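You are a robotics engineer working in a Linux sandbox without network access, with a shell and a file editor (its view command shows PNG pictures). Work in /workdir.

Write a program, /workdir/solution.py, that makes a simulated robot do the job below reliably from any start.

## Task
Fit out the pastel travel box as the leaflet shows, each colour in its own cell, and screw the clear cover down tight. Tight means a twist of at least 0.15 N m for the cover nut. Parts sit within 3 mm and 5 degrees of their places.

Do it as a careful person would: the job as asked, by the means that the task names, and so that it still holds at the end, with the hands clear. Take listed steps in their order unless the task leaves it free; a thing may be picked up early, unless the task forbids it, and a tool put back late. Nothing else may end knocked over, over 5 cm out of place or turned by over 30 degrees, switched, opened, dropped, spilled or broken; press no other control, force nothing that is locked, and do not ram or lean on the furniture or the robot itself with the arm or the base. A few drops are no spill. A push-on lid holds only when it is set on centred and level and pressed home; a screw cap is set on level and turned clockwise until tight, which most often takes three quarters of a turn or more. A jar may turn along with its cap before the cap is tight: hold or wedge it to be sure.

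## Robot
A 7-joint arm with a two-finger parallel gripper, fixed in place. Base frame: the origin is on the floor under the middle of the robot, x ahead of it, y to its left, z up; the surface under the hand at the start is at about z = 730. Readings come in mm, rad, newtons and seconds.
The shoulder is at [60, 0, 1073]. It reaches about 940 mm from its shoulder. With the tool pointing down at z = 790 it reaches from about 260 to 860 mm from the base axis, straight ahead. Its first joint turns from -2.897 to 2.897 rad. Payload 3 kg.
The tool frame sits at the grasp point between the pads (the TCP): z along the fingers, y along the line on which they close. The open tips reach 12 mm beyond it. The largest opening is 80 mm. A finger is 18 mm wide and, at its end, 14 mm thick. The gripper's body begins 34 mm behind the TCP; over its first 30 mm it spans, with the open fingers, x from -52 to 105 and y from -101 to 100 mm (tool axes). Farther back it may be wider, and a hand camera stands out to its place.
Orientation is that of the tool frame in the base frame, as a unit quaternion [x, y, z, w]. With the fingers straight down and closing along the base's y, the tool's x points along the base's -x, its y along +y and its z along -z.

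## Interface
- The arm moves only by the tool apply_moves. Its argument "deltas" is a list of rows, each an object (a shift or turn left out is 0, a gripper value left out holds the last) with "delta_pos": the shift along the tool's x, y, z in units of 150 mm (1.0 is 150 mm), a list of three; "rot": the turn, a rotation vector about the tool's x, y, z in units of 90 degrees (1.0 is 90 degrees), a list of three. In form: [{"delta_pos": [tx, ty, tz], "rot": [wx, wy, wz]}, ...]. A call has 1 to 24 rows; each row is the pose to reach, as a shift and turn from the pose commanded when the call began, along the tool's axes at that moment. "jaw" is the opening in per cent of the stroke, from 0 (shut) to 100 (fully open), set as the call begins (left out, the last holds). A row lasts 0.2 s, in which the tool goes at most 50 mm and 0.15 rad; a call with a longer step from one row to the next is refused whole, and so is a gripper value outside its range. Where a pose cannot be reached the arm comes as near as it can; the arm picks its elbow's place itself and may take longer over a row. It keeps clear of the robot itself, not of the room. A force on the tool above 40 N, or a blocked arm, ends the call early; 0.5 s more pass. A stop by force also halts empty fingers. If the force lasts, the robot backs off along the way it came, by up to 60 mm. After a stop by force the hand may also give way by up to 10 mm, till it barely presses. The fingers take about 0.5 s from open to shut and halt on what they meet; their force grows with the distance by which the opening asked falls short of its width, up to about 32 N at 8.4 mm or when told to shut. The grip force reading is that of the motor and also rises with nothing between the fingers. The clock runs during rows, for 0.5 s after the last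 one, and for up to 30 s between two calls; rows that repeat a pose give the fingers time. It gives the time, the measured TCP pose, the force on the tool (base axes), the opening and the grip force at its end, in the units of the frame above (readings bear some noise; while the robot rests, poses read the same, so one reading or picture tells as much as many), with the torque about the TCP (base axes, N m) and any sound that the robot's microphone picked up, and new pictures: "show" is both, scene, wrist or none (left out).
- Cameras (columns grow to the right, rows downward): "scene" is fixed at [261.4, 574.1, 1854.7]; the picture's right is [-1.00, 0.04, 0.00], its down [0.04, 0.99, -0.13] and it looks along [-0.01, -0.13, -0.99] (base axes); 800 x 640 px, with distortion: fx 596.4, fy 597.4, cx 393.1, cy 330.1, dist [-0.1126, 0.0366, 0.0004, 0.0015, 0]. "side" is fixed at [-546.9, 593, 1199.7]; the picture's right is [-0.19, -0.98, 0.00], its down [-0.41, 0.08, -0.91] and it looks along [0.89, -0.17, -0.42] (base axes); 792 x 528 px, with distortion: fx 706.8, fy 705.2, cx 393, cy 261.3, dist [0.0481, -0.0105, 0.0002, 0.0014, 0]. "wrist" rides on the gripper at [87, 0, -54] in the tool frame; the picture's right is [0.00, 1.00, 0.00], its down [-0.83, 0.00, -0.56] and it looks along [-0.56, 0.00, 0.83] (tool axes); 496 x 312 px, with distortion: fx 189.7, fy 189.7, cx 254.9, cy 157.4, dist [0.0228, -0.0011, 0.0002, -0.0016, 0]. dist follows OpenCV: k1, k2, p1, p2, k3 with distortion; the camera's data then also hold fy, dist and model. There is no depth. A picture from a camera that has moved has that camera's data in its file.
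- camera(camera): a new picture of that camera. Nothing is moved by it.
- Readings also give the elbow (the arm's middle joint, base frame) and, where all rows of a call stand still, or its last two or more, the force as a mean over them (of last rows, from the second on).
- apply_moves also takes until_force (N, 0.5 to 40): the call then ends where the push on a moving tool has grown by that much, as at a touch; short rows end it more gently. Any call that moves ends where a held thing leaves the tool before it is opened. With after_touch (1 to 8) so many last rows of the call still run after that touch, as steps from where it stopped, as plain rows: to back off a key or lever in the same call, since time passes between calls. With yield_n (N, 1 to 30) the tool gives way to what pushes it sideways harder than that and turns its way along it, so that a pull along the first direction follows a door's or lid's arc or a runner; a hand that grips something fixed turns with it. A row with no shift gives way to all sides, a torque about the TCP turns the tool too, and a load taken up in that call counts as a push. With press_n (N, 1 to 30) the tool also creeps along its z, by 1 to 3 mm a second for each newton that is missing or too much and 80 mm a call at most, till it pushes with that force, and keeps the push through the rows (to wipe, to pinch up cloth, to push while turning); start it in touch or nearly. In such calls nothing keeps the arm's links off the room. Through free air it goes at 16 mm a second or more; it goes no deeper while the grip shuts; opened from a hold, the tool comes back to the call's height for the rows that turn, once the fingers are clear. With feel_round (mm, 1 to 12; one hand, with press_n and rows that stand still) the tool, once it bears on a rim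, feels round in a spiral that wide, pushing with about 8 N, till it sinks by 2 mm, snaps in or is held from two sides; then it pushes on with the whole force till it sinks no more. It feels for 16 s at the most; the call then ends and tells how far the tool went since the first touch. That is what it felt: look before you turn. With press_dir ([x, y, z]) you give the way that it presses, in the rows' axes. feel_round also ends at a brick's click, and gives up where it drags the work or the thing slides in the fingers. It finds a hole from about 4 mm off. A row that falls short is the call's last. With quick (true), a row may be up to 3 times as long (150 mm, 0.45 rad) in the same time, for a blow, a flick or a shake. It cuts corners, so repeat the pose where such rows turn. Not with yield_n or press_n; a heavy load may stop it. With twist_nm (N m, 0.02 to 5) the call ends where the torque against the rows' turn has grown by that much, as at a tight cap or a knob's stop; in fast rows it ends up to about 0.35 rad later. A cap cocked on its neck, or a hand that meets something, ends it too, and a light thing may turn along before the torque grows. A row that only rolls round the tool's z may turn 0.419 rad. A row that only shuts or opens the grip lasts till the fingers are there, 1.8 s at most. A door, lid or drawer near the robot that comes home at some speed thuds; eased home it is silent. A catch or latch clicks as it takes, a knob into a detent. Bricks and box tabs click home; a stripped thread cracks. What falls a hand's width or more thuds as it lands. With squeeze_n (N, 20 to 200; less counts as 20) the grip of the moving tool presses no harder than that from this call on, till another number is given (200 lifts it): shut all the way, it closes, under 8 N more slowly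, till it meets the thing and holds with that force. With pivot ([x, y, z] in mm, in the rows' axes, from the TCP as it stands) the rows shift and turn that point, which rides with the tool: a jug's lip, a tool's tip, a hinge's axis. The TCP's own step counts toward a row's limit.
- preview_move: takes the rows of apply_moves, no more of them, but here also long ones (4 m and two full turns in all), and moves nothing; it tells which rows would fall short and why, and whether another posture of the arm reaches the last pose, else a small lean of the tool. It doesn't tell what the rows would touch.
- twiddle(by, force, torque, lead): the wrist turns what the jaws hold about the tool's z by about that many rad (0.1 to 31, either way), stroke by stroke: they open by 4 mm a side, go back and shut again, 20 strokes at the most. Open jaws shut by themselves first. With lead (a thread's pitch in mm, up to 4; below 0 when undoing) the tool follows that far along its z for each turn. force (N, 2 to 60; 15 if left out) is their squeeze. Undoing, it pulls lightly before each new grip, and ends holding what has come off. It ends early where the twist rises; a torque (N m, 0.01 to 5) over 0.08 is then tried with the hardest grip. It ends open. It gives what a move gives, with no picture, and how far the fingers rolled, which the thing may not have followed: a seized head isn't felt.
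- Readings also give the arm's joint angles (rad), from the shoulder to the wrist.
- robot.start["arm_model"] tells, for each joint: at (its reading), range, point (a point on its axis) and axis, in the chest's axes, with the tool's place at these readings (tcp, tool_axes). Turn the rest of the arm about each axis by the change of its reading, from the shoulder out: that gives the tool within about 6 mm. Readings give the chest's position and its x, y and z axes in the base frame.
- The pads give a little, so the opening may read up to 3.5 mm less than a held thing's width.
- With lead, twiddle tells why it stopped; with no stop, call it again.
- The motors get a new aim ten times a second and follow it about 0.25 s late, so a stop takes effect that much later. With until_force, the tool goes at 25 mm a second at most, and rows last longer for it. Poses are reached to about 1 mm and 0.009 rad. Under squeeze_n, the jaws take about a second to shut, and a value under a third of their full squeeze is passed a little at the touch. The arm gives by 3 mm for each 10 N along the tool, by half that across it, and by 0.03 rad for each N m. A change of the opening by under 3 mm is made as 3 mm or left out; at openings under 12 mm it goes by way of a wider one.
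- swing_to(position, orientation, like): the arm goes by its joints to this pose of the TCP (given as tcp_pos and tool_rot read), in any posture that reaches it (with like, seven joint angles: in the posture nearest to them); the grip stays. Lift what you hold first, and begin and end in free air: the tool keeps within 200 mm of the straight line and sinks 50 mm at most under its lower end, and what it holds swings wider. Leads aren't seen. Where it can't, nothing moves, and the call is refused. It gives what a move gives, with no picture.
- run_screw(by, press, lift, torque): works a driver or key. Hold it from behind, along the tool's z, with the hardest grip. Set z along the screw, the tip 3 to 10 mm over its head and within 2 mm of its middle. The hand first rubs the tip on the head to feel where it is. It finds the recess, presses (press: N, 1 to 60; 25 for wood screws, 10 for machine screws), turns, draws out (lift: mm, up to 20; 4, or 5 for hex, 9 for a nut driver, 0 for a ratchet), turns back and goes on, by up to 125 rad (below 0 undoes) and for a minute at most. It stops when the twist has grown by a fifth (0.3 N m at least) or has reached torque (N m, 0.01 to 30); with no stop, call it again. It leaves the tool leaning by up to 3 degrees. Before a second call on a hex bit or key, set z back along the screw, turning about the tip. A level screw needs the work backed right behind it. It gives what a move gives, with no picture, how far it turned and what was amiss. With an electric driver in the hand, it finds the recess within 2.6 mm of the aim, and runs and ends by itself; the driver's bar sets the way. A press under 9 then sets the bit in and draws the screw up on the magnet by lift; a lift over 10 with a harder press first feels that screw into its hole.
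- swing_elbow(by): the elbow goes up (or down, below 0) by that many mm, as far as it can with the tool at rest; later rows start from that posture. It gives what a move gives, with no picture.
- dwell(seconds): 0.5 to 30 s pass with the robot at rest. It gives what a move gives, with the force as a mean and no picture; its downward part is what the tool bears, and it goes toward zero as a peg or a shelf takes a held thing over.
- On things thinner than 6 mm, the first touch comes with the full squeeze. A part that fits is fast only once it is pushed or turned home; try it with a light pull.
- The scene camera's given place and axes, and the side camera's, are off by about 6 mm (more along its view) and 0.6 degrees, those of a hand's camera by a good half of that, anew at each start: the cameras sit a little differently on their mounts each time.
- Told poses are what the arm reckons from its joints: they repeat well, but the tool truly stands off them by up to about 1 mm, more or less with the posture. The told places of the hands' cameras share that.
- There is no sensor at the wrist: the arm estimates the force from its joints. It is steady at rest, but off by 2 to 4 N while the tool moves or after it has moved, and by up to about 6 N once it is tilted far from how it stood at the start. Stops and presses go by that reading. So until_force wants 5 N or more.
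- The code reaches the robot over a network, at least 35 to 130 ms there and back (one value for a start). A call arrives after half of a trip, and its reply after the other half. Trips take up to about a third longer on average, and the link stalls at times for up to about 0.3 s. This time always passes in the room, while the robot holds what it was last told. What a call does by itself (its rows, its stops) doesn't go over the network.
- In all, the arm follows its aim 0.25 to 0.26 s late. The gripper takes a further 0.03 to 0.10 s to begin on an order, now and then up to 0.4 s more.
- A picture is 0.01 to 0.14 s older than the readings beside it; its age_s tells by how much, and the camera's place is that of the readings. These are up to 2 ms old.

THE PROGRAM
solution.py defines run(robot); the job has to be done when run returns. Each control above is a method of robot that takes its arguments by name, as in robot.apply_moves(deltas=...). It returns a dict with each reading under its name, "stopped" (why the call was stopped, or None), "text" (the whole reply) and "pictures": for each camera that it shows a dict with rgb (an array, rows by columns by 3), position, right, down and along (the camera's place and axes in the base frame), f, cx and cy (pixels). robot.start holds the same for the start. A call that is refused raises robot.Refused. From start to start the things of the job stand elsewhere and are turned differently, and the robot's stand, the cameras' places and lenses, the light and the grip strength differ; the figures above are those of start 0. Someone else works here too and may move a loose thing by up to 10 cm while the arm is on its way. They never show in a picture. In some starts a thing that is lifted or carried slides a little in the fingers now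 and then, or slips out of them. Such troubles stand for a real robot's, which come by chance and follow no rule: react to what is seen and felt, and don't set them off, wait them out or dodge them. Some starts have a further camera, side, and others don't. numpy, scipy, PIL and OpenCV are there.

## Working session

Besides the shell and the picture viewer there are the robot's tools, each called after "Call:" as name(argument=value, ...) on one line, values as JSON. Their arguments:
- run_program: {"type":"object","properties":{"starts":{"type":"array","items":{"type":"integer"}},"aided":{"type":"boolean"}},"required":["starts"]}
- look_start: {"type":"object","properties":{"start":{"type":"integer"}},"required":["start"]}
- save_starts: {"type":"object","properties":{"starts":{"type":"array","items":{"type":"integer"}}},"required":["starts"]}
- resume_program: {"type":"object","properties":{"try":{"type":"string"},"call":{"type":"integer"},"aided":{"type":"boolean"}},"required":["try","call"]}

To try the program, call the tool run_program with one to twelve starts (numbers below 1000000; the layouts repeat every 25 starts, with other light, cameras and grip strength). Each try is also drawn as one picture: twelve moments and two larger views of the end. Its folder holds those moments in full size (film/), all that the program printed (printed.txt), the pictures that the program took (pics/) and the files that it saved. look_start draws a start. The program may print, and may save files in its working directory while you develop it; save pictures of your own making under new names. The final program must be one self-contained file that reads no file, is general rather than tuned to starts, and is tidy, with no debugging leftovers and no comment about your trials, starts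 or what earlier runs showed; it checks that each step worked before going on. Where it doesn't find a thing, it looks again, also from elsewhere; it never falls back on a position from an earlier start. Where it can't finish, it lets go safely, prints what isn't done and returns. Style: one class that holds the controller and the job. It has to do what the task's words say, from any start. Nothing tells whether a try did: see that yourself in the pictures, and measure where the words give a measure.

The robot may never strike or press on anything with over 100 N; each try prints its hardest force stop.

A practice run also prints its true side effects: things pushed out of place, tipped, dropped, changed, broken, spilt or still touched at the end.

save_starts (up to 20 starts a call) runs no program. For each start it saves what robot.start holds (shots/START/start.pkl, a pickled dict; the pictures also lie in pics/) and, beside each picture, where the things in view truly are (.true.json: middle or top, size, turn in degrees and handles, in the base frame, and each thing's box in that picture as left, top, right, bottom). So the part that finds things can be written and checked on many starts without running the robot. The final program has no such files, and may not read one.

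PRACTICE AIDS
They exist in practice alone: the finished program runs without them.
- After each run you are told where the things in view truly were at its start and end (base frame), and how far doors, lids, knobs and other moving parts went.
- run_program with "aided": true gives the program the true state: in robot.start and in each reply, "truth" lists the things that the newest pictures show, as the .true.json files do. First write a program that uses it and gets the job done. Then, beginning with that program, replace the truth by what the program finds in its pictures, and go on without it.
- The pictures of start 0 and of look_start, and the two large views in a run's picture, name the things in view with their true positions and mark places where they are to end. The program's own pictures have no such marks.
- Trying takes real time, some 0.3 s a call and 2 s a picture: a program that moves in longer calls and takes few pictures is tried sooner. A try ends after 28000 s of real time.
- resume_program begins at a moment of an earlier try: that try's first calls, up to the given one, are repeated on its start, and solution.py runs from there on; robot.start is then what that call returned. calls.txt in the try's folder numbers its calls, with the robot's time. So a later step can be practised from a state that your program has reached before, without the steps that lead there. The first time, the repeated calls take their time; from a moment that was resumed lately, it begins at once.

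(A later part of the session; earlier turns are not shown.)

```bash
cd /workdir && cat src/d_vision.py src/e_box.py
```

```text
    # ---- the cameras ----

    def view_of(self, picture, on_hand):
        pose = shift(*picture["position"])
        axes = np.column_stack([picture["right"], picture["down"], picture["along"]])
        pose[:3, :3] = Rotation.from_matrix(axes).as_matrix()
        return SimpleNamespace(
            image=cv2.GaussianBlur(picture["rgb"].astype(np.float32), (0, 0), 0.6), pose=pose, tool=self.tool,
            focal=np.array([picture["f"], picture.get("fy", picture["f"])]), on_hand=on_hand,
            centre=np.array([picture["cx"], picture["cy"]]), distortion=picture.get("dist", [0] * 5),
            fingers=moved(self.tool, [(pose, half + 1) for pose, half in self.hand(self.width)[:4]]) * on_hand)

    def look(self, camera="wrist"):
        return self.view_of(self.robot.camera(camera=camera)["pictures"][camera], camera == "wrist")

    def eye(self, view):
        return view.pose @ self.lens if view.on_hand else view.pose

    @staticmethod
    def project(view, points):
        """Pixels of points given in the camera's frame."""
        x, y = (np.clip(points[..., k] / np.maximum(points[..., 2], 1), -2, 2) for k in (0, 1))
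        k1, k2, p1, p2, k3 = view.distortion
        r = np.minimum(x * x + y * y, 3)
        gain = 1 + r * (k1 + r * (k2 + r * k3))
        return view.centre + view.focal * np.stack([x * gain + 2 * p1 * x * y + p2 * (r + 2 * x * x),
                                                    y * gain + p1 * (r + 2 * y * y) + 2 * p2 * x * y], -1)

    def sight(self, view, points, solids=()):
        """The pixels of points, and which of them the view shows."""
        eye = self.eye(view)
        pixels = self.project(view, carry(inv(eye), points))
        inside = ((pixels > 2) & (pixels < np.array(view.image.shape[1::-1]) - 3)).all(-1)
        opaque = [solid for solid in solids if solid[1] is not COVER.half]
        inside[inside] = ~hidden(eye[:3, 3], points[inside], view.fingers + opaque)
        return pixels, inside

    @staticmethod
    def sample(view, pixels):
        return cv2.remap(view.image, pixels.astype(np.float32), None, cv2.INTER_LINEAR, None, cv2.BORDER_REPLICATE)

    def plan_view(self, view, plane, xs, ys, solids=()):
        """The picture redrawn on a plane, and where that is valid."""
        x, y = np.meshgrid(xs, ys)
        pixels, valid = self.sight(view, carry(plane, np.dstack([x, y, 0 * x])), solids)
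        return self.sample(view, pixels), valid

    def colours(self, views, plane, half):
        """The colours that the views show on a patch of a plane."""
        shown = [self.plan_view(view, plane, *(np.linspace(-h, h, 9) for h in half)) for view in views]
        return np.concatenate([image[valid] for image, valid in shown] + [np.full((1, 3), 100)])

    def probe(self, kind, pose, view, solids, spread, radius):
        """Search a view across each visible edge of a model.

        For every sample it gives how its pixel moves with the unknowns, and a table of the nearest
        edge in the picture, and of that edge's strength, for each quarter pixel of such a move.
        """
        eye = self.eye(view)
        edges, camera = kind.edges, inv(eye) @ pose
        exposure = np.einsum("nfk,nk->nf", edges[:, 4:], inv(camera)[:3, 3] - edges[:, 0])
        facing = exposure > 0
        outline, sharp = facing.sum(1) == 1, (edges[:, 4] * edges[:, 5]).sum(1) < 0.5
        bulge = np.einsum("nf,nfk->nk", np.where(outline[:, None], abs(exposure[:, ::-1]), 1), edges[:, 4:])
        points = edges[:, 0] + getattr(kind, "rounding", 0) * unit(bulge)
        pixels, seen = self.sight(view, carry(pose, points), [*solids, *moved(pose, getattr(kind, "core", []))])
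        ends = self.project(view, carry(camera, points[:, None] + edges[:, 1:4])) - pixels[:, None]
        along = unit(ends[:, 0])
        across = along[:, ::-1] * [-1, 1]
        widths = np.einsum("nfk,nk->nf", ends[:, 1:], across) * facing
        seen &= (outline | facing.all(1) & sharp) & ~(facing & (abs(widths) < 2.2)).any(1) | outline & ~sharp & seen
        if seen.sum() < 4:
            return None
        points, pixels, along, across = points[seen], pixels[seen], along[seen], across[seen]
        inward = np.sign(widths.sum(1))[seen] * outline[seen]

        slopes = []
        for k in np.flatnonzero(spread):
            step = np.eye(12)[k] * spread[k] / 100
            change = self.project(view, carry(inv(nudge(step[6:])) @ camera @ nudge(step), points)) - pixels
            slopes.append(100 * (change * across).sum(1))

        offsets = np.arange(-4 * radius - 3, 4 * radius + 4) / 4
        lines = pixels[:, None] + offsets[:, None] * across[:, None]
        profile = sum(self.sample(view, lines + k * along[:, None]) for k in (-1, 0, 1)) / 3
        rise = cv2.GaussianBlur(profile[:, 6:] - profile[:, :-6], (7, 1), 1.5)
        grey = rise.mean(2)
        contrast = np.sqrt(grey ** 2 + 3 * ((rise - grey[..., None]) ** 2).sum(2))
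        strength = contrast / (contrast + 0.08 * (profile[:, 3:-3].mean(2) + 30))
        if kind.tone is not None:
            strength *= np.where(inward[:, None] * (rise @ kind.tone) < 0, 0.4, 1)
        peaks = (contrast == maximum_filter(contrast, (1, 7))) & (strength > 0.25)
        peaks[:, [0, -1]] = False
        index = np.arange(peaks.shape[1])
        before = np.maximum.accumulate(np.where(peaks, index, -999), 1)
        after = np.minimum.accumulate(np.where(peaks, index, 999)[:, ::-1], 1)[:, ::-1]
        nearest = np.where(index - before < after - index, before, after)
        return np.transpose(slopes), nearest / 4 - radius, np.take_along_axis(strength, nearest.clip(0, index[-1]), 1)

    def fit(self, kind, pose, views, spread, solids=(), starts=150, lens=(0,) * 6):
        """Move a model till its edges lie on those in the views; give its pose and how well they agree.

        The spread tells how far off the pose may be along and about its own axes. With a spread for
        the lens, the hand camera's mounting is corrected along with it.
        """
        spread = np.r_[spread, lens].astype(float)
        free = spread > 0
        origin, mount, found, quality = pose, self.lens, np.zeros(free.sum()), 0
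        nearest = min(norm(self.eye(view)[:3, 3] - pose[:3, 3]) / view.focal[0] for view in views)
        size = norm(kind.edges[:, 0], axis=1).max()
        wide = int(np.clip(2 * (spread[:3].max() + size * np.radians(spread[3:].max())) / nearest, 5, 40))
        for radius, count in ((wide, starts), (6, starts // 4), (4, 1)):
            probes = [p for view in views if (p := self.probe(kind, pose, view, solids, spread, radius))]
            if not probes:
                return origin, 0
            slopes, targets, strengths = (np.concatenate(column) for column in zip(*probes))
            squares = (slopes[:, :, None] * slopes[:, None]).reshape(len(slopes), -1)
            steps = self.random.normal(size=(max(count, 1), len(found))) * radius / wide
            steps[0] = 0
            for blur in (3, 2, 2, 1.4, 1, 1, 0.7, 0.7):
                moves = steps @ slopes.T
                cells = np.arange(len(slopes)), np.clip((moves + radius) * 4 + 0.5, 0, 8 * radius).astype(int)
                misses = targets[cells] - moves
                weights = strengths[cells] * np.exp(-0.5 * (misses / blur) ** 2)
                normal = (weights @ squares).reshape(len(steps), len(found), -1) + 2 * np.eye(len(found))
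                pull = (weights * misses) @ slopes - 2 * (found + steps)
                steps += np.linalg.solve(normal, pull[..., None])[..., 0]
            best = np.argmax(weights.mean(1) - 0.004 * ((found + steps) ** 2).sum(1))
            found, quality = found + steps[best], weights[best].mean()
            step = np.zeros(12)
            step[free] = found * spread[free]
            pose, self.lens = origin @ nudge(step), mount @ nudge(step[6:])
        return pose, quality

    # ---- the box and the leaflet ----

    def spot_box(self, view):
        """The best match in a view for a brown frame, round a pale floor while it is empty: its score and pose."""
        cell = 5
        xs, ys = np.arange(-600, 1100, cell), np.arange(-1100, 1100, cell)
        ground = TABLE_Z + MAT_STEP if self.bench is None else self.bench[2, 3]
        image, valid = self.plan_view(view, shift(z=ground + RIM - 3), xs, ys)
        logs = np.log(image / self.white + 15)
        warmth, light = logs @ WARM, logs.mean(2)
        x, y = np.meshgrid(*[np.arange(-40, 41) * cell] * 2)
        best = (-np.inf, None)
        for yaw in range(0, 180, 5):
            u, v = abs(carry(turn("z", -yaw), np.dstack([x, y, 0 * x])).transpose(2, 0, 1)[:2])
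            well, body, margin = (u < 124) & (v < 52), (u < 160) & (v < 68), (u < 180) & (v < 88)
            cues = ([(warmth.clip(0.05, 0.35), margin & ~well, body)] if self.steps[0].done
                    else [(warmth, margin, body & ~well), (light, body, well)])
            score = 0
            for channel, area, mark in cues:
                pattern, area = area * (mark - mark[area].mean()) / mark[area].std() / area.sum(), area / area.sum()
                mean, square, match = (cv2.filter2D(a.astype(np.float32), -1, k) for a, k in
                                       ((channel, area), (channel ** 2, area), (channel, pattern)))
                score = score + match / np.sqrt(np.maximum(square - mean ** 2, 0) + 0.01) / len(cues)
            score *= cv2.filter2D(valid.astype(np.float32), -1, body / body.sum()) > 0.8
            row, column = np.unravel_index(score.argmax(), score.shape)
            if score.max() > best[0]:
                best = (score.max(), shift(xs[column], ys[row], ground) @ turn("z", yaw))
        return best

    def find_box(self):
        """Find the box and the leaflet, and calibrate the hand camera on the box."""
        for angle in (0, 20, -40, 60, -80):
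            self.move(shift(z=max(0, 1100 - self.aim[2, 3]) if angle else 0) @ self.aim, jaw=100)
            self.move(turn("z", angle) @ self.aim)
            score, pose = max((self.spot_box(self.look(name)) for name in ("scene", "wrist")), key=lambda s: s[0])
            if score < 0.5:
                continue
            if pose[:3, 1] @ (pose[:3, 3] - self.shoulder) < 0:
                pose = pose @ turn("z", 180)
            self.box = self.bench = pose
            if self.calibrate():
                return
        raise Trouble("the box is not to be seen")

    def calibrate(self):
        self.travel(self.bench @ shift(0, -30, 200) @ turn("z", -90) @ DOWN)
        views = [self.look()]
        score, pose = self.spot_box(views[0])
        if score < 0.5:
            return False
        pose = pose @ turn("z", 180 * (pose[:3, 0] @ self.bench[:3, 0] < 0))
        self.box, _ = self.fit(BOX, pose, views, (8, 8, 3, 0, 0, 3), moved(pose, BOX.solids), 400)
        self.bench, _ = self.fit(LEAFLET, self.box, views, (15, 15, 0, 0, 0, 3), starts=400)
        for x, y, yaw, pitch, roll in ((0, 0, -90, 20, 0), (0, 0, -90, 0, 18), (0, 0, -90, 0, -18),
                                       (-40, -10, -45, 10, 0), (-60, 0, 0, 10, 0), (0, 20, -90, -15, 0),
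                                       (40, -10, -135, 10, 0), (60, 0, -175, 10, 0), (0, 0, -90, 0, 0)):
            goal = self.box @ shift(x, y, 115) @ turn("z", yaw) @ DOWN @ spin((roll, pitch, 0))
            if self.reaches(goal):
                self.travel(goal)
                views.append(self.look())
        self.box, _ = self.fit(BOX, self.box, views, (3, 3, 3, 0, 0, 1), self.fixtures(), 60, (2, 2, 4, 0.4, 0.4, 0.4))
        self.box[2, 3] = self.feel_height(self.box @ shift(z=FLOOR) @ turn("z", -90) @ DOWN) - FLOOR
        self.box, quality = self.fit(BOX, self.box, views, (1, 1, 0, 0, 0, 0.3), self.fixtures(), 20,
                                     (1.5, 1.5, 1.5, 0.3, 0.3, 0.3))
        self.bench[2, 3] = self.box[2, 3]
        self.bench, _ = self.fit(LEAFLET, self.bench, views, (3, 3, 0, 0, 0, 1), moved(self.box, BOX.solids))
        floor = np.median(self.colours(views, self.box @ shift(z=FLOOR), (110, 35)), 0)
        self.white = floor / floor.mean()
        if self.handle_showing(self.box @ turn("z", 180), views) > self.handle_showing(self.box, views) + 0.2:
            self.box = self.box @ turn("z", 180)
        return quality > 0.5

    def handle_showing(self, pose, views):
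        """How much brass is seen where the handle belongs."""
        return np.median(np.log(self.colours(views, pose @ shift(0, -83, 16), (35, 3)) + 15) @ WARM)

    def feel_height(self, spot):
        """Touch a level surface with the shut fingers and give its height."""
        self.travel(spot @ shift(z=-45), opening=0)
        self.move(spot @ shift(z=-22))
        if not self.move(spot, 2, until_force=5):
            raise Trouble("there is no surface where one was seen")
        self.follow([self.aim @ shift(z=1.5)] * 2)
        height = self.tool[2, 3] - 12
        self.move(spot @ shift(z=-70))
        self.set_jaws(80)
        return height

    def fit_box(self, pose, view, spread):
        """Fit the box with its dividers near a pose; the edges have to agree both along it and across it."""
        edges = [marking(rectangle(step.kind.half[0] - 5, 2), step.place @ shift(z=8))
                 for step in self.steps if step.done and step.kind in DIVIDERS]
        x, y, z = abs(BOX.edges[:, 0]).T
        edges = np.concatenate(edges + [BOX.edges[(x > 159) | (y > 66) | (z == RIM)]]) if edges else BOX.edges
        solids = moved(pose, self.contents())
        solids += moved(self.tool @ self.grip, self.held.kind.solids) if self.held else []
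        whole, across = (SimpleNamespace(tone=WARM, edges=e) for e in (edges, edges[abs(edges[:, 1, 0]) < 0.5]))
        pose, quality = self.fit(whole, pose, [view], (spread, spread, 0, 0, 0, spread / 2), solids, 40 * spread)
        return pose, min(quality, self.fit(across, pose, [view], (0.3, 0.3, 0, 0, 0, 0), solids, 1)[1])

    def watch_box(self, stand, spread=3, opening=None):
        """Look from a pose that depends on the box and correct the box's pose, searching for it if it is gone."""
        for again in (False, True):
            if again:
                self.regain_box()
            self.travel(stand(), opening)
            view = self.look()
            pose, quality = self.fit_box(self.box, view, spread)
            if quality > 0.3:
                self.box = pose
                break
        return view

    def regain_box(self):
        """Look for the box from above, where it was and round about."""
        for yaw, height in ((-90, 260), (0, 300), (-150, 330)):
            self.travel(self.vantage(self.box[:3, 3], yaw, height))
            view = self.look()
            spotted = self.spot_box(view)[1]
            spotted = spotted @ turn("z", 180 * (spotted[:3, 0] @ self.box[:3, 0] < 0))
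            pose, quality = likeliest(self.fit_box(guess, view, 6) for guess in (self.box, spotted))
            if quality > 0.35:
                self.box = pose
                return
        raise Trouble("the box is not to be seen")

    def vantage(self, target, yaw, height):
        """A tool pose from which the hand camera looks down on a point, as steeply as can be."""
        obstacles = self.obstacles()
        for raised, turned, pitch in product((0, 50, 110), outward(180, 30), (20, 10, 0, -12, -25)):
            pose = self.bench @ turn("z", yaw + turned) @ DOWN @ turn("y", pitch)
            gaze = pose[:3, :3] @ [-0.375, 0, 0.927]
            pose[:3, 3] = target + gaze * (height + raised) / gaze[2] - pose[:3, :3] @ [87, 0, -54]
            if self.reaches(pose) and self.clearance([pose], self.width, obstacles) > 20:
                return pose
        raise Trouble("there is no place to look from")
```

```bash
cd /workdir && cat src/f_parts.py
```

```text
    # ---- the loose parts ----

    def plan(self, views, level, xs, ys):
        """Fuse views on a level above the mat into plans of oriented edges, warm colour, pale wood and brightness."""
        x, y = np.meshgrid(xs, ys)
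        points = carry(self.bench, np.dstack([x, y, 0 * x + level]))
        sums, total = np.zeros((5,) + x.shape, np.float32), 1e-3
        for view in views:
            image, valid = self.plan_view(view, self.bench @ shift(z=level), xs, ys,
                                          moved(self.bench, LEAFLET.solids[:1]))
            weight = cv2.erode(np.uint8(valid), np.ones((3, 3))) * unit(points - self.eye(view)[:3, 3])[..., 2] ** 4
            logs = np.log(image / self.white + 15, dtype=np.float32)
            light = logs.mean(2, keepdims=True)
            tones = np.dstack([light, 2 * (logs - light)]) / 8
            square = ((cv2.Sobel(tones, -1, 1, 0) + 1j * cv2.Sobel(tones, -1, 0, 1)) ** 2).sum(2)
            edge = square / (abs(square) + 0.06 * np.sqrt(abs(square)) + 1e-9)
            warm = np.clip((logs @ WARM - 0.12) / 0.25, 0, 1)
            pale = np.clip((logs @ (0, 1, -1) - abs(logs @ (1, -1, 0) - 0.07) - 0.04) / 0.08, 0, 1)
            sums += weight * np.array([edge.real, edge.imag, warm, pale, light[..., 0]])
            total = total + weight
        return sums / total

    @staticmethod
    def likeness(kind, plans, yaw, in_box):
        """How much the plans look like a part turned by yaw, at every place."""
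        cosines, sines, warm, pale, light = plans
        if kind is PASTEL:
            end, side = kind.half[[0, 2]] - (1, 0.5)
            edge = cosines * np.cos(np.radians(2 * yaw), dtype="f") + sines * np.sin(np.radians(2 * yaw), dtype="f")
            sides = np.array([-taps(edge, yaw, np.linspace(6 - end, end - 6, 7), [y]).mean(0) for y in (-side, side)]
                             + [taps(edge, yaw, [x], (-4, 0, 4)).mean(0) for x in (-end, end)])
            clutter = taps(abs(edge), yaw, np.linspace(9 - end, end - 9, 6), [0]).mean(0)
            return (sides.mean(0) + sides.min(0)) / 2 - 0.3 * clutter
        if kind in DIVIDERS:
            end, wood = kind.half[0], pale if in_box else warm
            line = taps(wood, yaw, np.arange(6 - end, end - 4, 8), [0])
            flanks = [taps(wood, yaw, np.arange(6 - end, end - 4, 16), [y]).mean(0) for y in (-16, 16)]
            beyond = taps(wood, yaw, (-end - 10, -end - 5, end + 5, end + 10), [0]).mean(0)
            return (line.min(0) + line.mean(0)) / 2 - 0.7 * np.maximum(*flanks) - 0.3 * beyond
        disc = cv2.blur(warm, (7, 7))
        disc = disc - (taps(disc, 0, (-17, 17), (-17, 17)).mean(0) + taps(disc, 45, (-17, 17), (-17, 17)).mean(0)) / 2
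        if kind is NUT:
            return disc
        ring = np.minimum(*(taps(light, angle, (-3.5, 3.5), (-3.5, 3.5)).min(0) for angle in (0, 45))) - light
        return np.clip(taps(maximum_filter(ring, 5), yaw, (-STUD_X, STUD_X), [0]).min(0) * 5, 0, 1) * disc

    def candidates(self, views, kinds, xs, ys, ground=0):
        """Rough poses of parts, the likeliest first: beside the box or, with a ground, that high up in it."""
        x, y = np.meshgrid(xs, ys)
        over_box = self.over_box(carry(self.bench, np.dstack([x, y, 0 * x])), 35 * (ground > 0))
        found = {kind.name: [] for kind in kinds}
        for level in {level for kind in kinds for level in kind.levels}:
            plans = self.plan(views, ground + level, xs, ys)
            plans[:3] *= ~over_box | (ground > 0)
            for kind in (kind for kind in kinds if level in kind.levels):
                best, yaws = np.zeros(x.shape), np.zeros(x.shape)
                for yaw in np.arange(0, 180, kind.yaw_step):
                    score = self.likeness(kind, plans, yaw, ground > 0)
                    yaws[score > best] = yaw
                    best = np.maximum(best, score)
                peaks = (best == maximum_filter(best, 11)) & (best > 0.12) & (over_box == (ground > 0))
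                found[kind.name] += [(s, self.bench @ shift(u, v, ground + level - kind.rise) @ turn("z", yaw))
                                     for s, u, v, yaw in zip(best[peaks], x[peaks], y[peaks], yaws[peaks])]
        return {name: sorted(poses, key=lambda c: -c[0]) for name, poses in found.items()}

    def find_span(self, view, frame, half, play, breadth):
        """The best pair of edges along a frame's x with no edge between them: its score and its middle."""
        offsets = np.arange(-4 * (half + play + 2), 4 * (half + play + 2) + 1) / 4
        image = self.plan_view(view, frame @ shift(z=8), offsets, np.arange(-breadth, breadth + 0.1, 0.5))[0]
        logs = np.log(image + 15).mean(0)
        slopes = norm(np.gradient(2 * logs - logs.mean(1, keepdims=True), 0.25, axis=0), axis=1)
        edge = slopes / (slopes + 1)
        return max((edge[[i - h, i + h]].mean() + edge[[i - h, i + h]].min() - 2 * edge[i - h + 10:i + h - 9].max(), offsets[i])
                   for i in np.flatnonzero(abs(offsets) <= play) for h in range(int(4 * half) - 4, int(4 * half) + 3))

    def spot_in_cell(self, place, view):
        """The best match near a place for a pastel's top: its score and the pastel's pose."""
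        length, width, _ = PASTEL.half
        sides, y, yaw = max((*self.find_span(view, place @ turn("z", yaw + 90), width, 8, 18), yaw) for yaw in range(-18, 19))
        pose = place @ turn("z", yaw) @ shift(y=y)
        ends, x = self.find_span(view, pose, length, 6, 6)
        return min(sides, ends), pose @ shift(x)

    def over_box(self, points, margin=0):
        return (abs(carry(inv(self.box), points)[..., :2]) - margin < (164, 72)).all(-1)

    def facing_views(self, views, pose, count=4):
        """The views that show a place best."""
        def merit(view):
            way = pose[:3, 3] - self.eye(view)[:3, 3]
            return self.sight(view, carry(pose, CORNERS * 12))[1].mean() * -way[2] / norm(way) ** 2

        return [view for view in sorted(views, key=merit, reverse=True)[:count] if merit(view) > 0]

    def examine(self, kind, pose, views, solids):
        """Fit a part at a rough pose: level on the ground or, where that is doubtful, as else it may lie."""
        outside = abs(carry(inv(self.bench), pose[:3, 3])[0]) - MAT_X
        upright = shift(*pose[:3, 3]) @ turn("z", azimuth(pose[:3, 0]))
        quarters = [uprighting(pose) if kind in DIVIDERS or pose[2, 2] < -0.98 else np.eye(4)]
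        if kind is NUT and len(views) > 1:
            quarters = [np.eye(4), DOWN]
        fits = [(pose, 0)]
        for quarter in [] if self.over_box(pose[:3, 3]) else quarters:
            axes, level = abs(quarter[:3, :3]), upright @ inv(quarter)
            level[2, 3] = self.bench[2, 3] - MAT_STEP * (outside > 0) + axes[:, 2] @ kind.half
            spread = np.r_[axes @ (3, 3, 0.7), axes @ (0.3, 0.3, min(4, 200 / kind.half[0]) * (kind is not NUT))]
            fits.append(self.fit(kind, level, views, spread, solids))
        on_edge = abs(outside) < kind.half[0]
        if likeliest(fits)[1] < 0.5 or on_edge:
            handicap, freedom = 0.02 if on_edge else 0.08, min(6, 400 / kind.half[0])
            ground = self.bench[2, 3] - MAT_STEP * (outside > -kind.half[0])
            for guess in [pose] + [upright @ rest for rest in kind.rests]:
                other, agreement = self.fit(kind, guess, views, (3, 3, 4, 6, freedom, freedom), solids)
                if carry(other, kind.edges[:, 0])[:, 2].min() > ground - 3:
                    fits.append((other, agreement - handicap))
        best, quality = likeliest(fits)
        if kind is NUT and abs(best[2, 2]) < 0.98:
            best = best @ turn("z", azimuth(best[2]))
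        return best @ uprighting(best) if kind is PASTEL else best, quality

    def trace_cover(self, views):
        """Search the views from where the cover left the fingers for how it leans on the box: a score and its pose."""
        pose = shift(z=self.bench[2, 3] + RIM + 12 - self.dropped[2, 3]) @ self.dropped
        views, best = self.facing_views(views, pose, 6), (pose, 0)
        for pivot in self.random.choice((-STUD_X, 0, STUD_X), 60):
            jump = self.random.normal(size=6) * ((0, 0, 0, 4, 5, 2) if pivot else (6, 6, 8, 4, 5, 2))
            guess = best[0] @ shift(pivot) @ nudge(jump) @ shift(-pivot)
            best = likeliest([best, self.fit(COVER, guess, views, (5, 5, 5, 4, 2, 2), starts=60)])
        return best[::-1]

    def detect(self, kind, guesses, views, place):
        """Add to the known parts those of a kind that the views bear out, at lists of rough poses or at its place."""
        def examine(pose):
            return self.examine(kind, pose, self.facing_views(views, pose), taken)

        wanted = [step.colour for step in self.steps if step.kind is kind and not step.done]
        taken, found = self.scenery(), []
        occupied = [solid for solid in taken if solid[1] is not COVER.half] + moved(self.bench, HOLDERS) * (kind is NUT)
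        fits = [] if place is None else [(*examine(place @ shift(z=3)), 0.3, True)]
        for candidates in guesses:
            tried = []
            for score, pose in candidates:
                fresh = all(norm((pose - other)[:2, 3]) > 12 for other in tried) and len(tried) < len(wanted) + 5
                if fresh and gaps([(pose, np.array([2, 2, 1]))], occupied).min() > 0:
                    tried.append(pose)
                    fits.append((*examine(pose), score, False))
        for pose, quality, _, fitted in sorted(fits, key=lambda f: -f[1] - 0.3 * f[2]):
            free = fitted or gaps(moved(pose, kind.solids), taken).min() > -3
            if quality > 0.33 and free and self.has_hue(kind, pose, views):
                found.append(SimpleNamespace(kind=kind, pose=pose, quality=quality, colour=None))
                taken = taken + moved(pose, kind.solids)
        self.parts += self.name_colours(found, wanted, views) if kind is PASTEL else found[:len(wanted)]

    def name_colours(self, pastels, colours, views):
        """Match pastels with colours one to one, leaving out those that look like none."""
        misfits = np.array([[self.misfit(shade, colour) for colour in colours]
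                            for shade in (self.shade(PASTEL, part.pose, views) for part in pastels)]).reshape(-1, len(colours))
        costs = np.minimum(misfits, 0.5) - 0.6 * np.array([part.quality for part in pastels])[:, None]
        for row, column in zip(*linear_sum_assignment(costs)):
            pastels[row].colour = colours[column] if misfits[row, column] < 0.5 else None
        return [part for part in pastels if part.colour]

    @staticmethod
    def misfit(shade, colour):
        return norm((shade - SHADES[colour]) * (1, 0.7, 0.6))

    def look_at(self, spots, height):
        """Views of points from given headings, each from a little elsewhere than before."""
        views = []
        for point, yaw in spots:
            try:
                self.travel(self.vantage(point + self.random.uniform(-15, 15, 3), yaw, height))
                views.append(self.look())
            except Trouble:
                continue
        return views

    def survey(self, step=None):
        """Look over the whole bench and find the loose parts anew; look for a step's part in the box too."""
        spots = ([(x, 110, -90) for x in (0, 250, 430)] + [(x, -110, -90) for x in (430, 250, 0, -250, -480)]
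                 + [(x, 110, -90) for x in (-250, -480)] + [(x, 0, 0) for x in range(-540, 441, 140)])
        views = self.look_at([(carry(self.bench, (x, y, 10)), yaw) for x, y, yaw in spots], 230)
        self.bench, _ = self.fit(MAT, self.bench, views, (2, 1, 0, 0, 0, 0.3), self.fixtures(), 20)
        kinds = [kind for kind in KINDS if any(other.kind is kind and not other.done for other in self.steps)]
        candidates = self.candidates(views, kinds, np.arange(-660, 500, CELL), np.arange(-206, 290, CELL))
        guesses = {kind.name: [candidates[kind.name]] for kind in kinds}
        if step:
            close = self.look_at([(carry(self.box, (x, y, RIM)), yaw)
                                  for y, yaw in ((50, -90), (-50, 0)) for x in (-110, 0, 110)], 160)
            xs, ys = (np.arange(-230, 231, CELL) + middle for middle in (inv(self.bench) @ self.box)[:2, 3])
            guesses[step.kind.name] += [self.candidates(close, [step.kind], xs, ys, ground)[step.kind.name]
                                        for ground in (FLOOR, 20, RIM)]
            views += close
            if step.kind is COVER and self.dropped is not None:
                guesses[COVER.name].append([self.trace_cover(views)])
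        self.parts = []
        for kind in kinds:
            self.detect(kind, guesses[kind.name], views, self.box @ step.place if step and step.kind is kind else None)

    def shade(self, kind, pose, views):
        """Two measures of a part's hue, and its brightness against the ground round it."""
        shades, top = [], kind.half[2] * (kind not in DIVIDERS)
        for view in self.facing_views(views, pose):
            face = np.median(self.colours([view], pose @ shift(z=top), kind.half[:2] * 0.6), 0)
            ground = np.median(self.colours([view], pose @ shift(z=-top), (70, 70)), 0)
            red, green, blue = np.log(face / self.white + 10)
            shades.append([red - green, green - blue, np.log((face.max() + 10) / (ground.max() + 10))])
        return np.median(shades or [np.zeros(3)], 0)

    def has_hue(self, kind, pose, views):
        """Whether a divider or a nut has the colour of its material."""
        if not hasattr(kind, "hue"):
            return True
        hue = self.shade(kind, pose, views)[:2]
        return norm(hue) > 0.4 * norm(kind.hue) and abs(azimuth(hue) - azimuth(kind.hue)) < 15
```

```bash
cd /workdir && cat src/g_hands.py
```

```text
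    # ---- taking and setting down ----

    def seat(self, kind, grip, place):
        """The tool pose that puts a part at its place with that grip, if the hand has room there."""
        obstacles = self.fixtures()
        poses = [self.box @ place @ turn("z", yaw) @ inv(grip) for yaw in range(0, 360, kind.symmetry)]
        for pose in sorted(poses, key=lambda p: abs(self.attitude(p)[2] - self.attitude(self.aim)[2])):
            if kind is PASTEL:
                pose = shift(z=RIM + 1.8 - self.tip_height(pose, kind.opening)) @ pose
            if (angle_between(pose[:3, 2], -UP) < kind.lean and self.reaches(pose)
                    and self.room([pose], kind.opening, obstacles) > 0.5):
                return pose
        return None

    def plan_grasp(self, part, place, dearest=np.inf, obstacles=None):
        """The best way to take a part: with room for the hand, and if possible fit for its place."""
        kind, obstacles = part.kind, obstacles or self.obstacles(part)
        obstacles = [solid for solid, gap in zip(obstacles, gaps([(part.pose, kind.half)], obstacles)[0]) if gap < 130]
        quarter = uprighting(part.pose) if kind in DIVIDERS else np.eye(4)
        height, best = abs(quarter[:3, 2]) @ kind.half, None
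        flat = height < kind.half[2]
        for cost, yaw, width, offset, level, roll, pitch in FLAT_HOLDS if flat else kind.holds:
            if cost >= dearest:
                break
            level += 9 * abs(np.sin(np.radians(pitch))) * flat
            side = quarter @ turn("z", yaw)
            pinch = shift(offset, 0, level) @ DOWN @ turn("y", pitch) @ shift(z=-TIP)
            tool = part.pose @ side @ shift(z=-height) @ turn("x", roll) @ shift(z=height) @ pinch
            if tool[2, 2] > -0.6:
                continue
            cost += abs(self.attitude(tool)[2] - 200) / 1000 + angle_between(tool[:3, 2], -UP) / 100 + 2 * self.strain(tool)
            cost += 2 * sum(norm((tool - failed)[:3] * (30, 30, 30, 1)) < 9 for failed in self.failed_grasps)
            opening = width + max(10, 4 + 4 * height * abs(np.sin(np.radians(roll))))
            if cost >= dearest or not self.reaches(tool) or (gap := self.room([tool], opening, obstacles)) < 0.3:
                continue
            gap = min(gap, self.room([tool @ shift(z=-z) for z in (15, 45)], opening, obstacles))
            cost += 1.5 * max(0, 3 - gap)
            if gap >= 0.3 and cost < dearest:
                grip = inv(side @ pinch)
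                square = not flat and width < 30 and not (roll and kind is PASTEL)
                direct = square and self.seat(kind, grip, place) is not None
                cost += 4 * (not direct)
                if cost < dearest:
                    dearest, best = cost, SimpleNamespace(cost=cost, tool=tool, grip=grip, width=width,
                                                          opening=opening, direct=direct, gap=gap)
        return best

    def view_part(self, part, yaw):
        self.travel(self.vantage(part.pose[:3, 3], yaw, 130 + part.kind.half[0] / 3), opening=40)
        return self.look()

    def locate(self, part, views):
        """Correct a part's pose from close views."""
        pose, quality = self.examine(part.kind, part.pose, views, self.scenery(part))
        if quality < 0.28 or part.colour and self.misfit(self.shade(PASTEL, pose, views), part.colour) > 0.6:
            raise Trouble(f"the {part.kind.name} is not where it was")
        part.pose, part.quality = pose, quality

    def take(self, part, place):
        """Pick a part up; tell whether this grip will do for its place."""
        def plan():
            found = self.plan_grasp(part, place)
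            if found is None:
                raise Trouble(f"the hand cannot get at the {part.kind.name}")
            return found

        grasp = plan()
        heading = azimuth((inv(self.bench) @ grasp.tool)[:3, 0])
        aside = 50 * (part.kind in DIVIDERS) * (1 if self.attitude(grasp.tool)[2] < 200 else -1)
        views = [self.view_part(part, heading + aside)]
        self.locate(part, views)
        for _ in range(3):
            grasp = plan()
            self.travel(grasp.tool @ shift(z=-45), grasp.opening)
            before = part.pose
            views = views[:1] + [self.look()]
            self.locate(part, views)
            correction = part.pose @ inv(before)
            if is_small(inv(before) @ part.pose, 2, 3):
                break
        goal = correction @ grasp.tool
        self.failed_grasps.append(goal)
        self.move(goal @ shift(z=-22))
        if self.move(goal, 5, until_force=8) and norm((goal - self.tool)[:3, 3]) > 2.5:
            raise Trouble(f"the fingers met something on their way to the {part.kind.name}")
        missed = (inv(self.tool) @ goal)[:3, 3]
        self.set_jaws(0)
        if not grasp.width - 3.5 < self.width < grasp.width + 2.5 or self.width < 1.5:
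            raise Trouble(f"the fingers did not close on the {part.kind.name}")
        self.held, self.grip = part, shift(missed[0], 0, missed[2]) @ grasp.grip
        if self.follow([goal @ shift(z=-z) for z in (3, 8, 16, 30, 45)], jaw=0) or self.width < 1.5:
            raise Trouble(f"the {part.kind.name} did not come up")
        self.failed_grasps.pop()
        return grasp.direct

    def measure_grip(self, view, spread):
        """Correct where the held part sits in the fingers; give how far its corners have shifted."""
        kind = self.held.kind
        edges = kind.edges @ self.grip[:3, :3].T
        edges[:, 0] += self.grip[:3, 3]
        model = SimpleNamespace(**{**vars(kind), "edges": edges, "core": moved(self.grip, getattr(kind, "core", []))})
        pose, firm = self.fit(model, self.tool, [view], (0.7, 0.4, 0.7, 0.3, 0.5, 0.3), starts=20)
        slid, quality = self.fit(model, self.tool, [view], spread)
        if quality > firm + 0.12:
            pose = slid
        elif firm < 0.25:
            return 0
        grip = inv(self.tool) @ pose @ self.grip
        change = norm(carry(grip, CORNERS * kind.half) - carry(self.grip, CORNERS * kind.half), axis=1).max()
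        self.grip = grip
        return change

    def release(self, opening):
        """Open the fingers and draw them back."""
        self.set_jaws(opening)
        self.held = self.grip = None
        self.follow([shift(z=z) @ self.aim for z in (5, 15, 40)])

    def tool_for(self, pose):
        """The tool pose that has the held part at a pose on the mat, or as near as the finger tips allow."""
        tool = pose @ inv(self.grip)
        return shift(z=max(0, 0.6 - self.tip_height(tool, self.width + 9))) @ tool

    def set_down(self, pose):
        """Put the held part down at a pose on the bench."""
        part, goal = self.held, self.tool_for(pose)
        self.travel(shift(z=40) @ goal)
        if self.move(shift(z=-3) @ goal, 4, until_force=5) and self.tool[2, 3] > goal[2, 3] + 12:
            raise Trouble(f"something is in the way of the {part.kind.name}")
        part.pose = pose
        self.release(self.width + 9)

    def park(self, shunned=None):
        """Set the held part down on a free and handy spot of the mat, or else where it was taken from.

        It is kept away from a shunned pose. Where setting it level would lean the hand too far,
        the part is left to tip the rest of the way.
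        """
        kind, now = self.held.kind, self.tool @ self.grip
        scenery, obstacles = self.scenery() + moved(self.bench, HOLDERS), self.obstacles()
        level = turn("z", azimuth(now[:3, 0])) @ inv(uprighting(now) if kind in DIVIDERS else np.eye(4))
        lean = swing((level @ inv(self.grip))[:3, 2], -UP)
        spots = [carry(self.bench, (x, y, 0)) for x, y in product(range(-380, 381, 20), range(-170, 61, 20))]
        spots = sorted((spot for spot in spots if shunned is None or norm(spot - shunned[:3, 3]) > 200),
                       key=lambda spot: norm(spot - self.bench[:3, 3]) + norm(spot - now[:3, 3]) / 2)
        for room, limit in product((30, 18, 6), (44, 28)):
            rest = spin(unit(lean) * max(0, norm(lean) - limit)) @ level
            rest = shift(z=abs(rest[2, :3]) @ kind.half) @ rest
            for spot, yaw in product(spots, outward(180, 30)):
                pose = shift(*spot) @ turn("z", yaw) @ rest
                if (self.lies_within(kind, pose, 15 - MAT_X, MAT_X - 15) and not self.strain(pose @ inv(self.grip))
                        and gaps(moved(pose, kind.solids), scenery).min() > room
                        and self.reaches(tool := self.tool_for(pose)) and self.room([tool], self.width + 9, obstacles) > 0.3):
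                    return self.set_down(pose)
        return self.set_down(self.held.pose)

    def fingertip(self, path, obstacles, yaws, lean=40):
        """The pose, relative to a frame, that rests the shut fingers on it and can follow it along a path; or None."""
        for pitch, yaw in product(outward(lean, 10), yaws):
            pose = turn("z", yaw) @ DOWN @ turn("y", pitch) @ shift(9 * np.sign(pitch), 0, -TIP)
            tools = [frame @ pose for frame in path]
            if all(map(self.reaches, tools)) and self.room(tools + [shift(z=28) @ tools[0]], 0, obstacles) > 1:
                return pose
        return None

    def push(self, start, way, opening=0, force=7):
        """Lower the fingers at a tool pose and push with them along a way; give how far they got."""
        self.travel(shift(z=35) @ start, opening)
        if self.move(start, 4, until_force=6) and self.tool[2, 3] > start[2, 3] + 3:
            raise Trouble("the fingers met something on their way down")
        self.move(shift(*way) @ start, 4, until_force=force)
        distance = (self.tool - start)[:3, 3] @ unit(way)
        self.move(shift(*unit(way) * -5) @ self.aim, 3)
        self.rise(35)
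        return distance

    def drag(self, start, goal):
        """Press lightly on a part with the shut fingers at one tool pose, and take it along to another."""
        self.travel(shift(z=28) @ start, opening=0)
        self.move(shift(z=10) @ start)
        self.move(shift(z=-4) @ start, 2, until_force=5)
        sunk = shift(z=self.tool[2, 3] - start[2, 3] - 2.5)
        self.follow([sunk @ start] * 2 + self.line(sunk @ start, sunk @ goal, 1) + [sunk @ goal] * 2)
        self.rise(28)

    def has_lane(self, solids, way, obstacles):
        """Whether solids can slide along a way without running into anything."""
        allowed = np.minimum(1, gaps(solids, obstacles).min(0) - 1)
        return all((gaps(moved(shift(*way * t), solids), obstacles).min(0) > allowed).all() for t in np.linspace(0, 1, 12))

    def lanes(self, part, place):
        """The ways by which a part can slide, a divider only lengthwise, to where the hand can take it."""
        kind, obstacles = part.kind, self.obstacles(part)
        for distance, angle in product((30, 60, 100, 140, 180), range(0, 360, 180 if kind in DIVIDERS else 45)):
            way = turn("z", azimuth(part.pose[:3, 0]) + angle)[:3, 0] * distance
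            target = SimpleNamespace(kind=kind, pose=shift(*way) @ part.pose)
            if (self.lies_within(kind, target.pose) and self.has_lane(moved(part.pose, kind.solids), way, obstacles)
                    and self.plan_grasp(target, place, 3 if kind in DIVIDERS else 7, obstacles)):
                yield way, angle % 90 == 0

    def shove(self, part, place):
        """Push a part from behind, or draw it under the finger tips, into the open; tell whether there was a way."""
        def along(frame, way):
            return [shift(*way * t) @ frame for t in np.linspace(0, 1, 8)]

        kind, obstacles = part.kind, self.obstacles(part)
        corners = carry(part.pose, CORNERS * kind.half)
        for way, square in self.lanes(part, place):
            ahead, heading = unit(way), turn("z", azimuth(way))
            rear = corners[np.argsort(corners @ ahead)[:4]]
            for height in (2, 8) * square:
                behind = shift(*(rear.mean(0) - 24 * ahead)[:2], rear[:, 2].min() + height) @ heading
                touch = self.fingertip(along(behind, way + 15 * ahead), obstacles, (0, 180, 90, 270))
                run_up = 0 if touch is None else self.room([behind @ touch], 0, moved(part.pose, kind.solids))
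                if run_up > 3:
                    pushed = self.push(behind @ touch, way + ahead * run_up) - run_up
                    part.pose = shift(*ahead * max(pushed, 0)) @ part.pose
                    return True
            top = shift(*(part.pose[:3, 3] + UP * kind.half[2] - 3 * ahead)) @ turn("z", azimuth(part.pose[:3, 0]))
            touch = None if kind in DIVIDERS else self.fingertip(along(top, way), obstacles, (90, 270, 60, 120, 240, 300))
            if touch is not None:
                self.drag(top @ touch, shift(*way) @ top @ touch)
                part.pose = shift(*way) @ part.pose
                return True
        return False

    def shift_box(self, part, place):
        """Push the box a little way off a part beside it, from the inside; tell whether that was of use."""
        box, solids = self.box, moved(self.box, self.contents())
        side = -np.sign(carry(inv(box), part.pose[:3, 3])[1])
        way = box[:3, 1] * side * 20
        start = box @ shift(0, 41 * side, FLOOR + 5) @ turn("z", -90) @ DOWN @ shift(z=-TIP)
        others = [solid for solid in self.obstacles(part) if not any(np.allclose(solid[0], own) for own, _ in solids)]
        if not (norm((box - self.bench)[:3, 3] + way) < 32 and self.reaches(start) and self.room([start], 60, solids) > 2
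                and gaps(moved(part.pose, part.kind.solids), solids).min() < 40 and self.has_lane(solids, way, others)
                and self.plan_grasp(part, place, 3, others + moved(shift(*way), solids))):
            return False
        self.box = shift(*unit(way) * (self.push(start, way * 1.25, 60, 15) - 5)) @ box
        self.regain_box()
        return True

    def make_way(self, part, place):
        """See to it that the hand can get at a part, by pushing it or the box or by moving small neighbours aside."""
        def distance(other):
            return gaps([(other.pose, other.kind.half)], [(part.pose, part.kind.half)]).min()

        for _ in range(5):
            grasp = self.plan_grasp(part, place)
            if grasp and grasp.gap > 2:
                return
            self.locate(part, [self.view_part(part, -90)])
            if self.shift_box(part, place) or not (grasp and grasp.direct) and self.shove(part, place):
                continue
            neighbours = [other for other in sorted(self.loose_parts(part), key=distance)
                          if other.kind in SMALL and distance(other) < 130 and self.plan_grasp(other, place)]
            if grasp or not neighbours:
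                return
            self.take(neighbours[0], place)
            self.park(part.pose)

    def lies_within(self, kind, pose, left=-640, right=460):
        x, y, _ = carry(inv(self.bench) @ pose, CORNERS * kind.half).T
        return -195 < y.min() and y.max() < 280 and left < x.min() and x.max() < right

    def choose_edge(self, brink, start):
        """The stretch of the mat's side edges that is best for standing up the held divider.

        It gives that stretch's frame, the pose in which to push from the start, and the loose parts that lie there.
        """
        span, sites = self.held.kind.half[0], []
        fixed = self.fixtures() + moved(self.bench, MAT.solids + HOLDERS)
        for lean, side, y in product((0, 10), (-1, 1), np.arange(span - 190, 280 - span, 10)):
            edge = self.bench @ shift(side * MAT_X, y, -MAT_STEP) @ turn("z", 90 - 90 * side)
            tool = self.tool_for(edge @ brink)
            touch = self.fingertip([edge @ start @ shift(x) for x in (4, -12)], fixed, (0, 180), lean)
            if touch is None or not self.reaches(tool) or self.room([tool], self.width + 9, fixed) < 0.3:
                continue
            yard = [block((-30, 60), (-span - 12, span + 12), (0, 40), edge)]
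            near = [(gaps(yard, moved(part.pose, part.kind.solids)).min(), part) for part in self.loose_parts()]
            bother = sum(1 if part.kind in SMALL else 10 for gap, part in near if gap < 0)
            bother += sum(gap < 12 for gap, _ in near) / 10 + lean / 20 + abs(y + 60) / 500
            sites.append((bother, edge, touch, [part for gap, part in near if gap < 0]))
        if not sites:
            raise Trouble("the mat's edge is out of reach")
        return min(sites, key=lambda site: site[0])[1:]

    def stand_up(self, place):
        """Let a divider that is held flat tip off the mat's edge, and push it upright against that edge.

        If there is no room for that, put it aside and clear the edge first.
        """
        part, down = self.held, np.sign((self.tool @ self.grip)[2, 1])
        brink, start = shift(2.5, 0, MAT_STEP + 2) @ turn("z", -90 * down) @ turn("x", 90 * down), shift(33, 0, 1.6)
        edge, touch, in_the_way = self.choose_edge(brink, start)
        if in_the_way:
            self.park(edge)
            for other in in_the_way:
                self.make_way(other, place)
                self.take(other, place)
                self.park(edge)
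            return
        self.travel(self.vantage(edge[:3, 3], -90, 150))
        view = self.look()
        edge = self.fit(MAT, self.bench, [view], (2, 0, 0, 0, 0, 0), self.scenery())[0] @ inv(self.bench) @ edge
        self.measure_grip(view, (3, 0.3, 1, 0.3, 2, 0.3))
        self.set_down(edge @ brink)
        self.push(edge @ start @ touch, -33 * edge[:3, 0])
        part.pose = edge @ shift(2.5, 0, 8) @ turn("z", 90)
```

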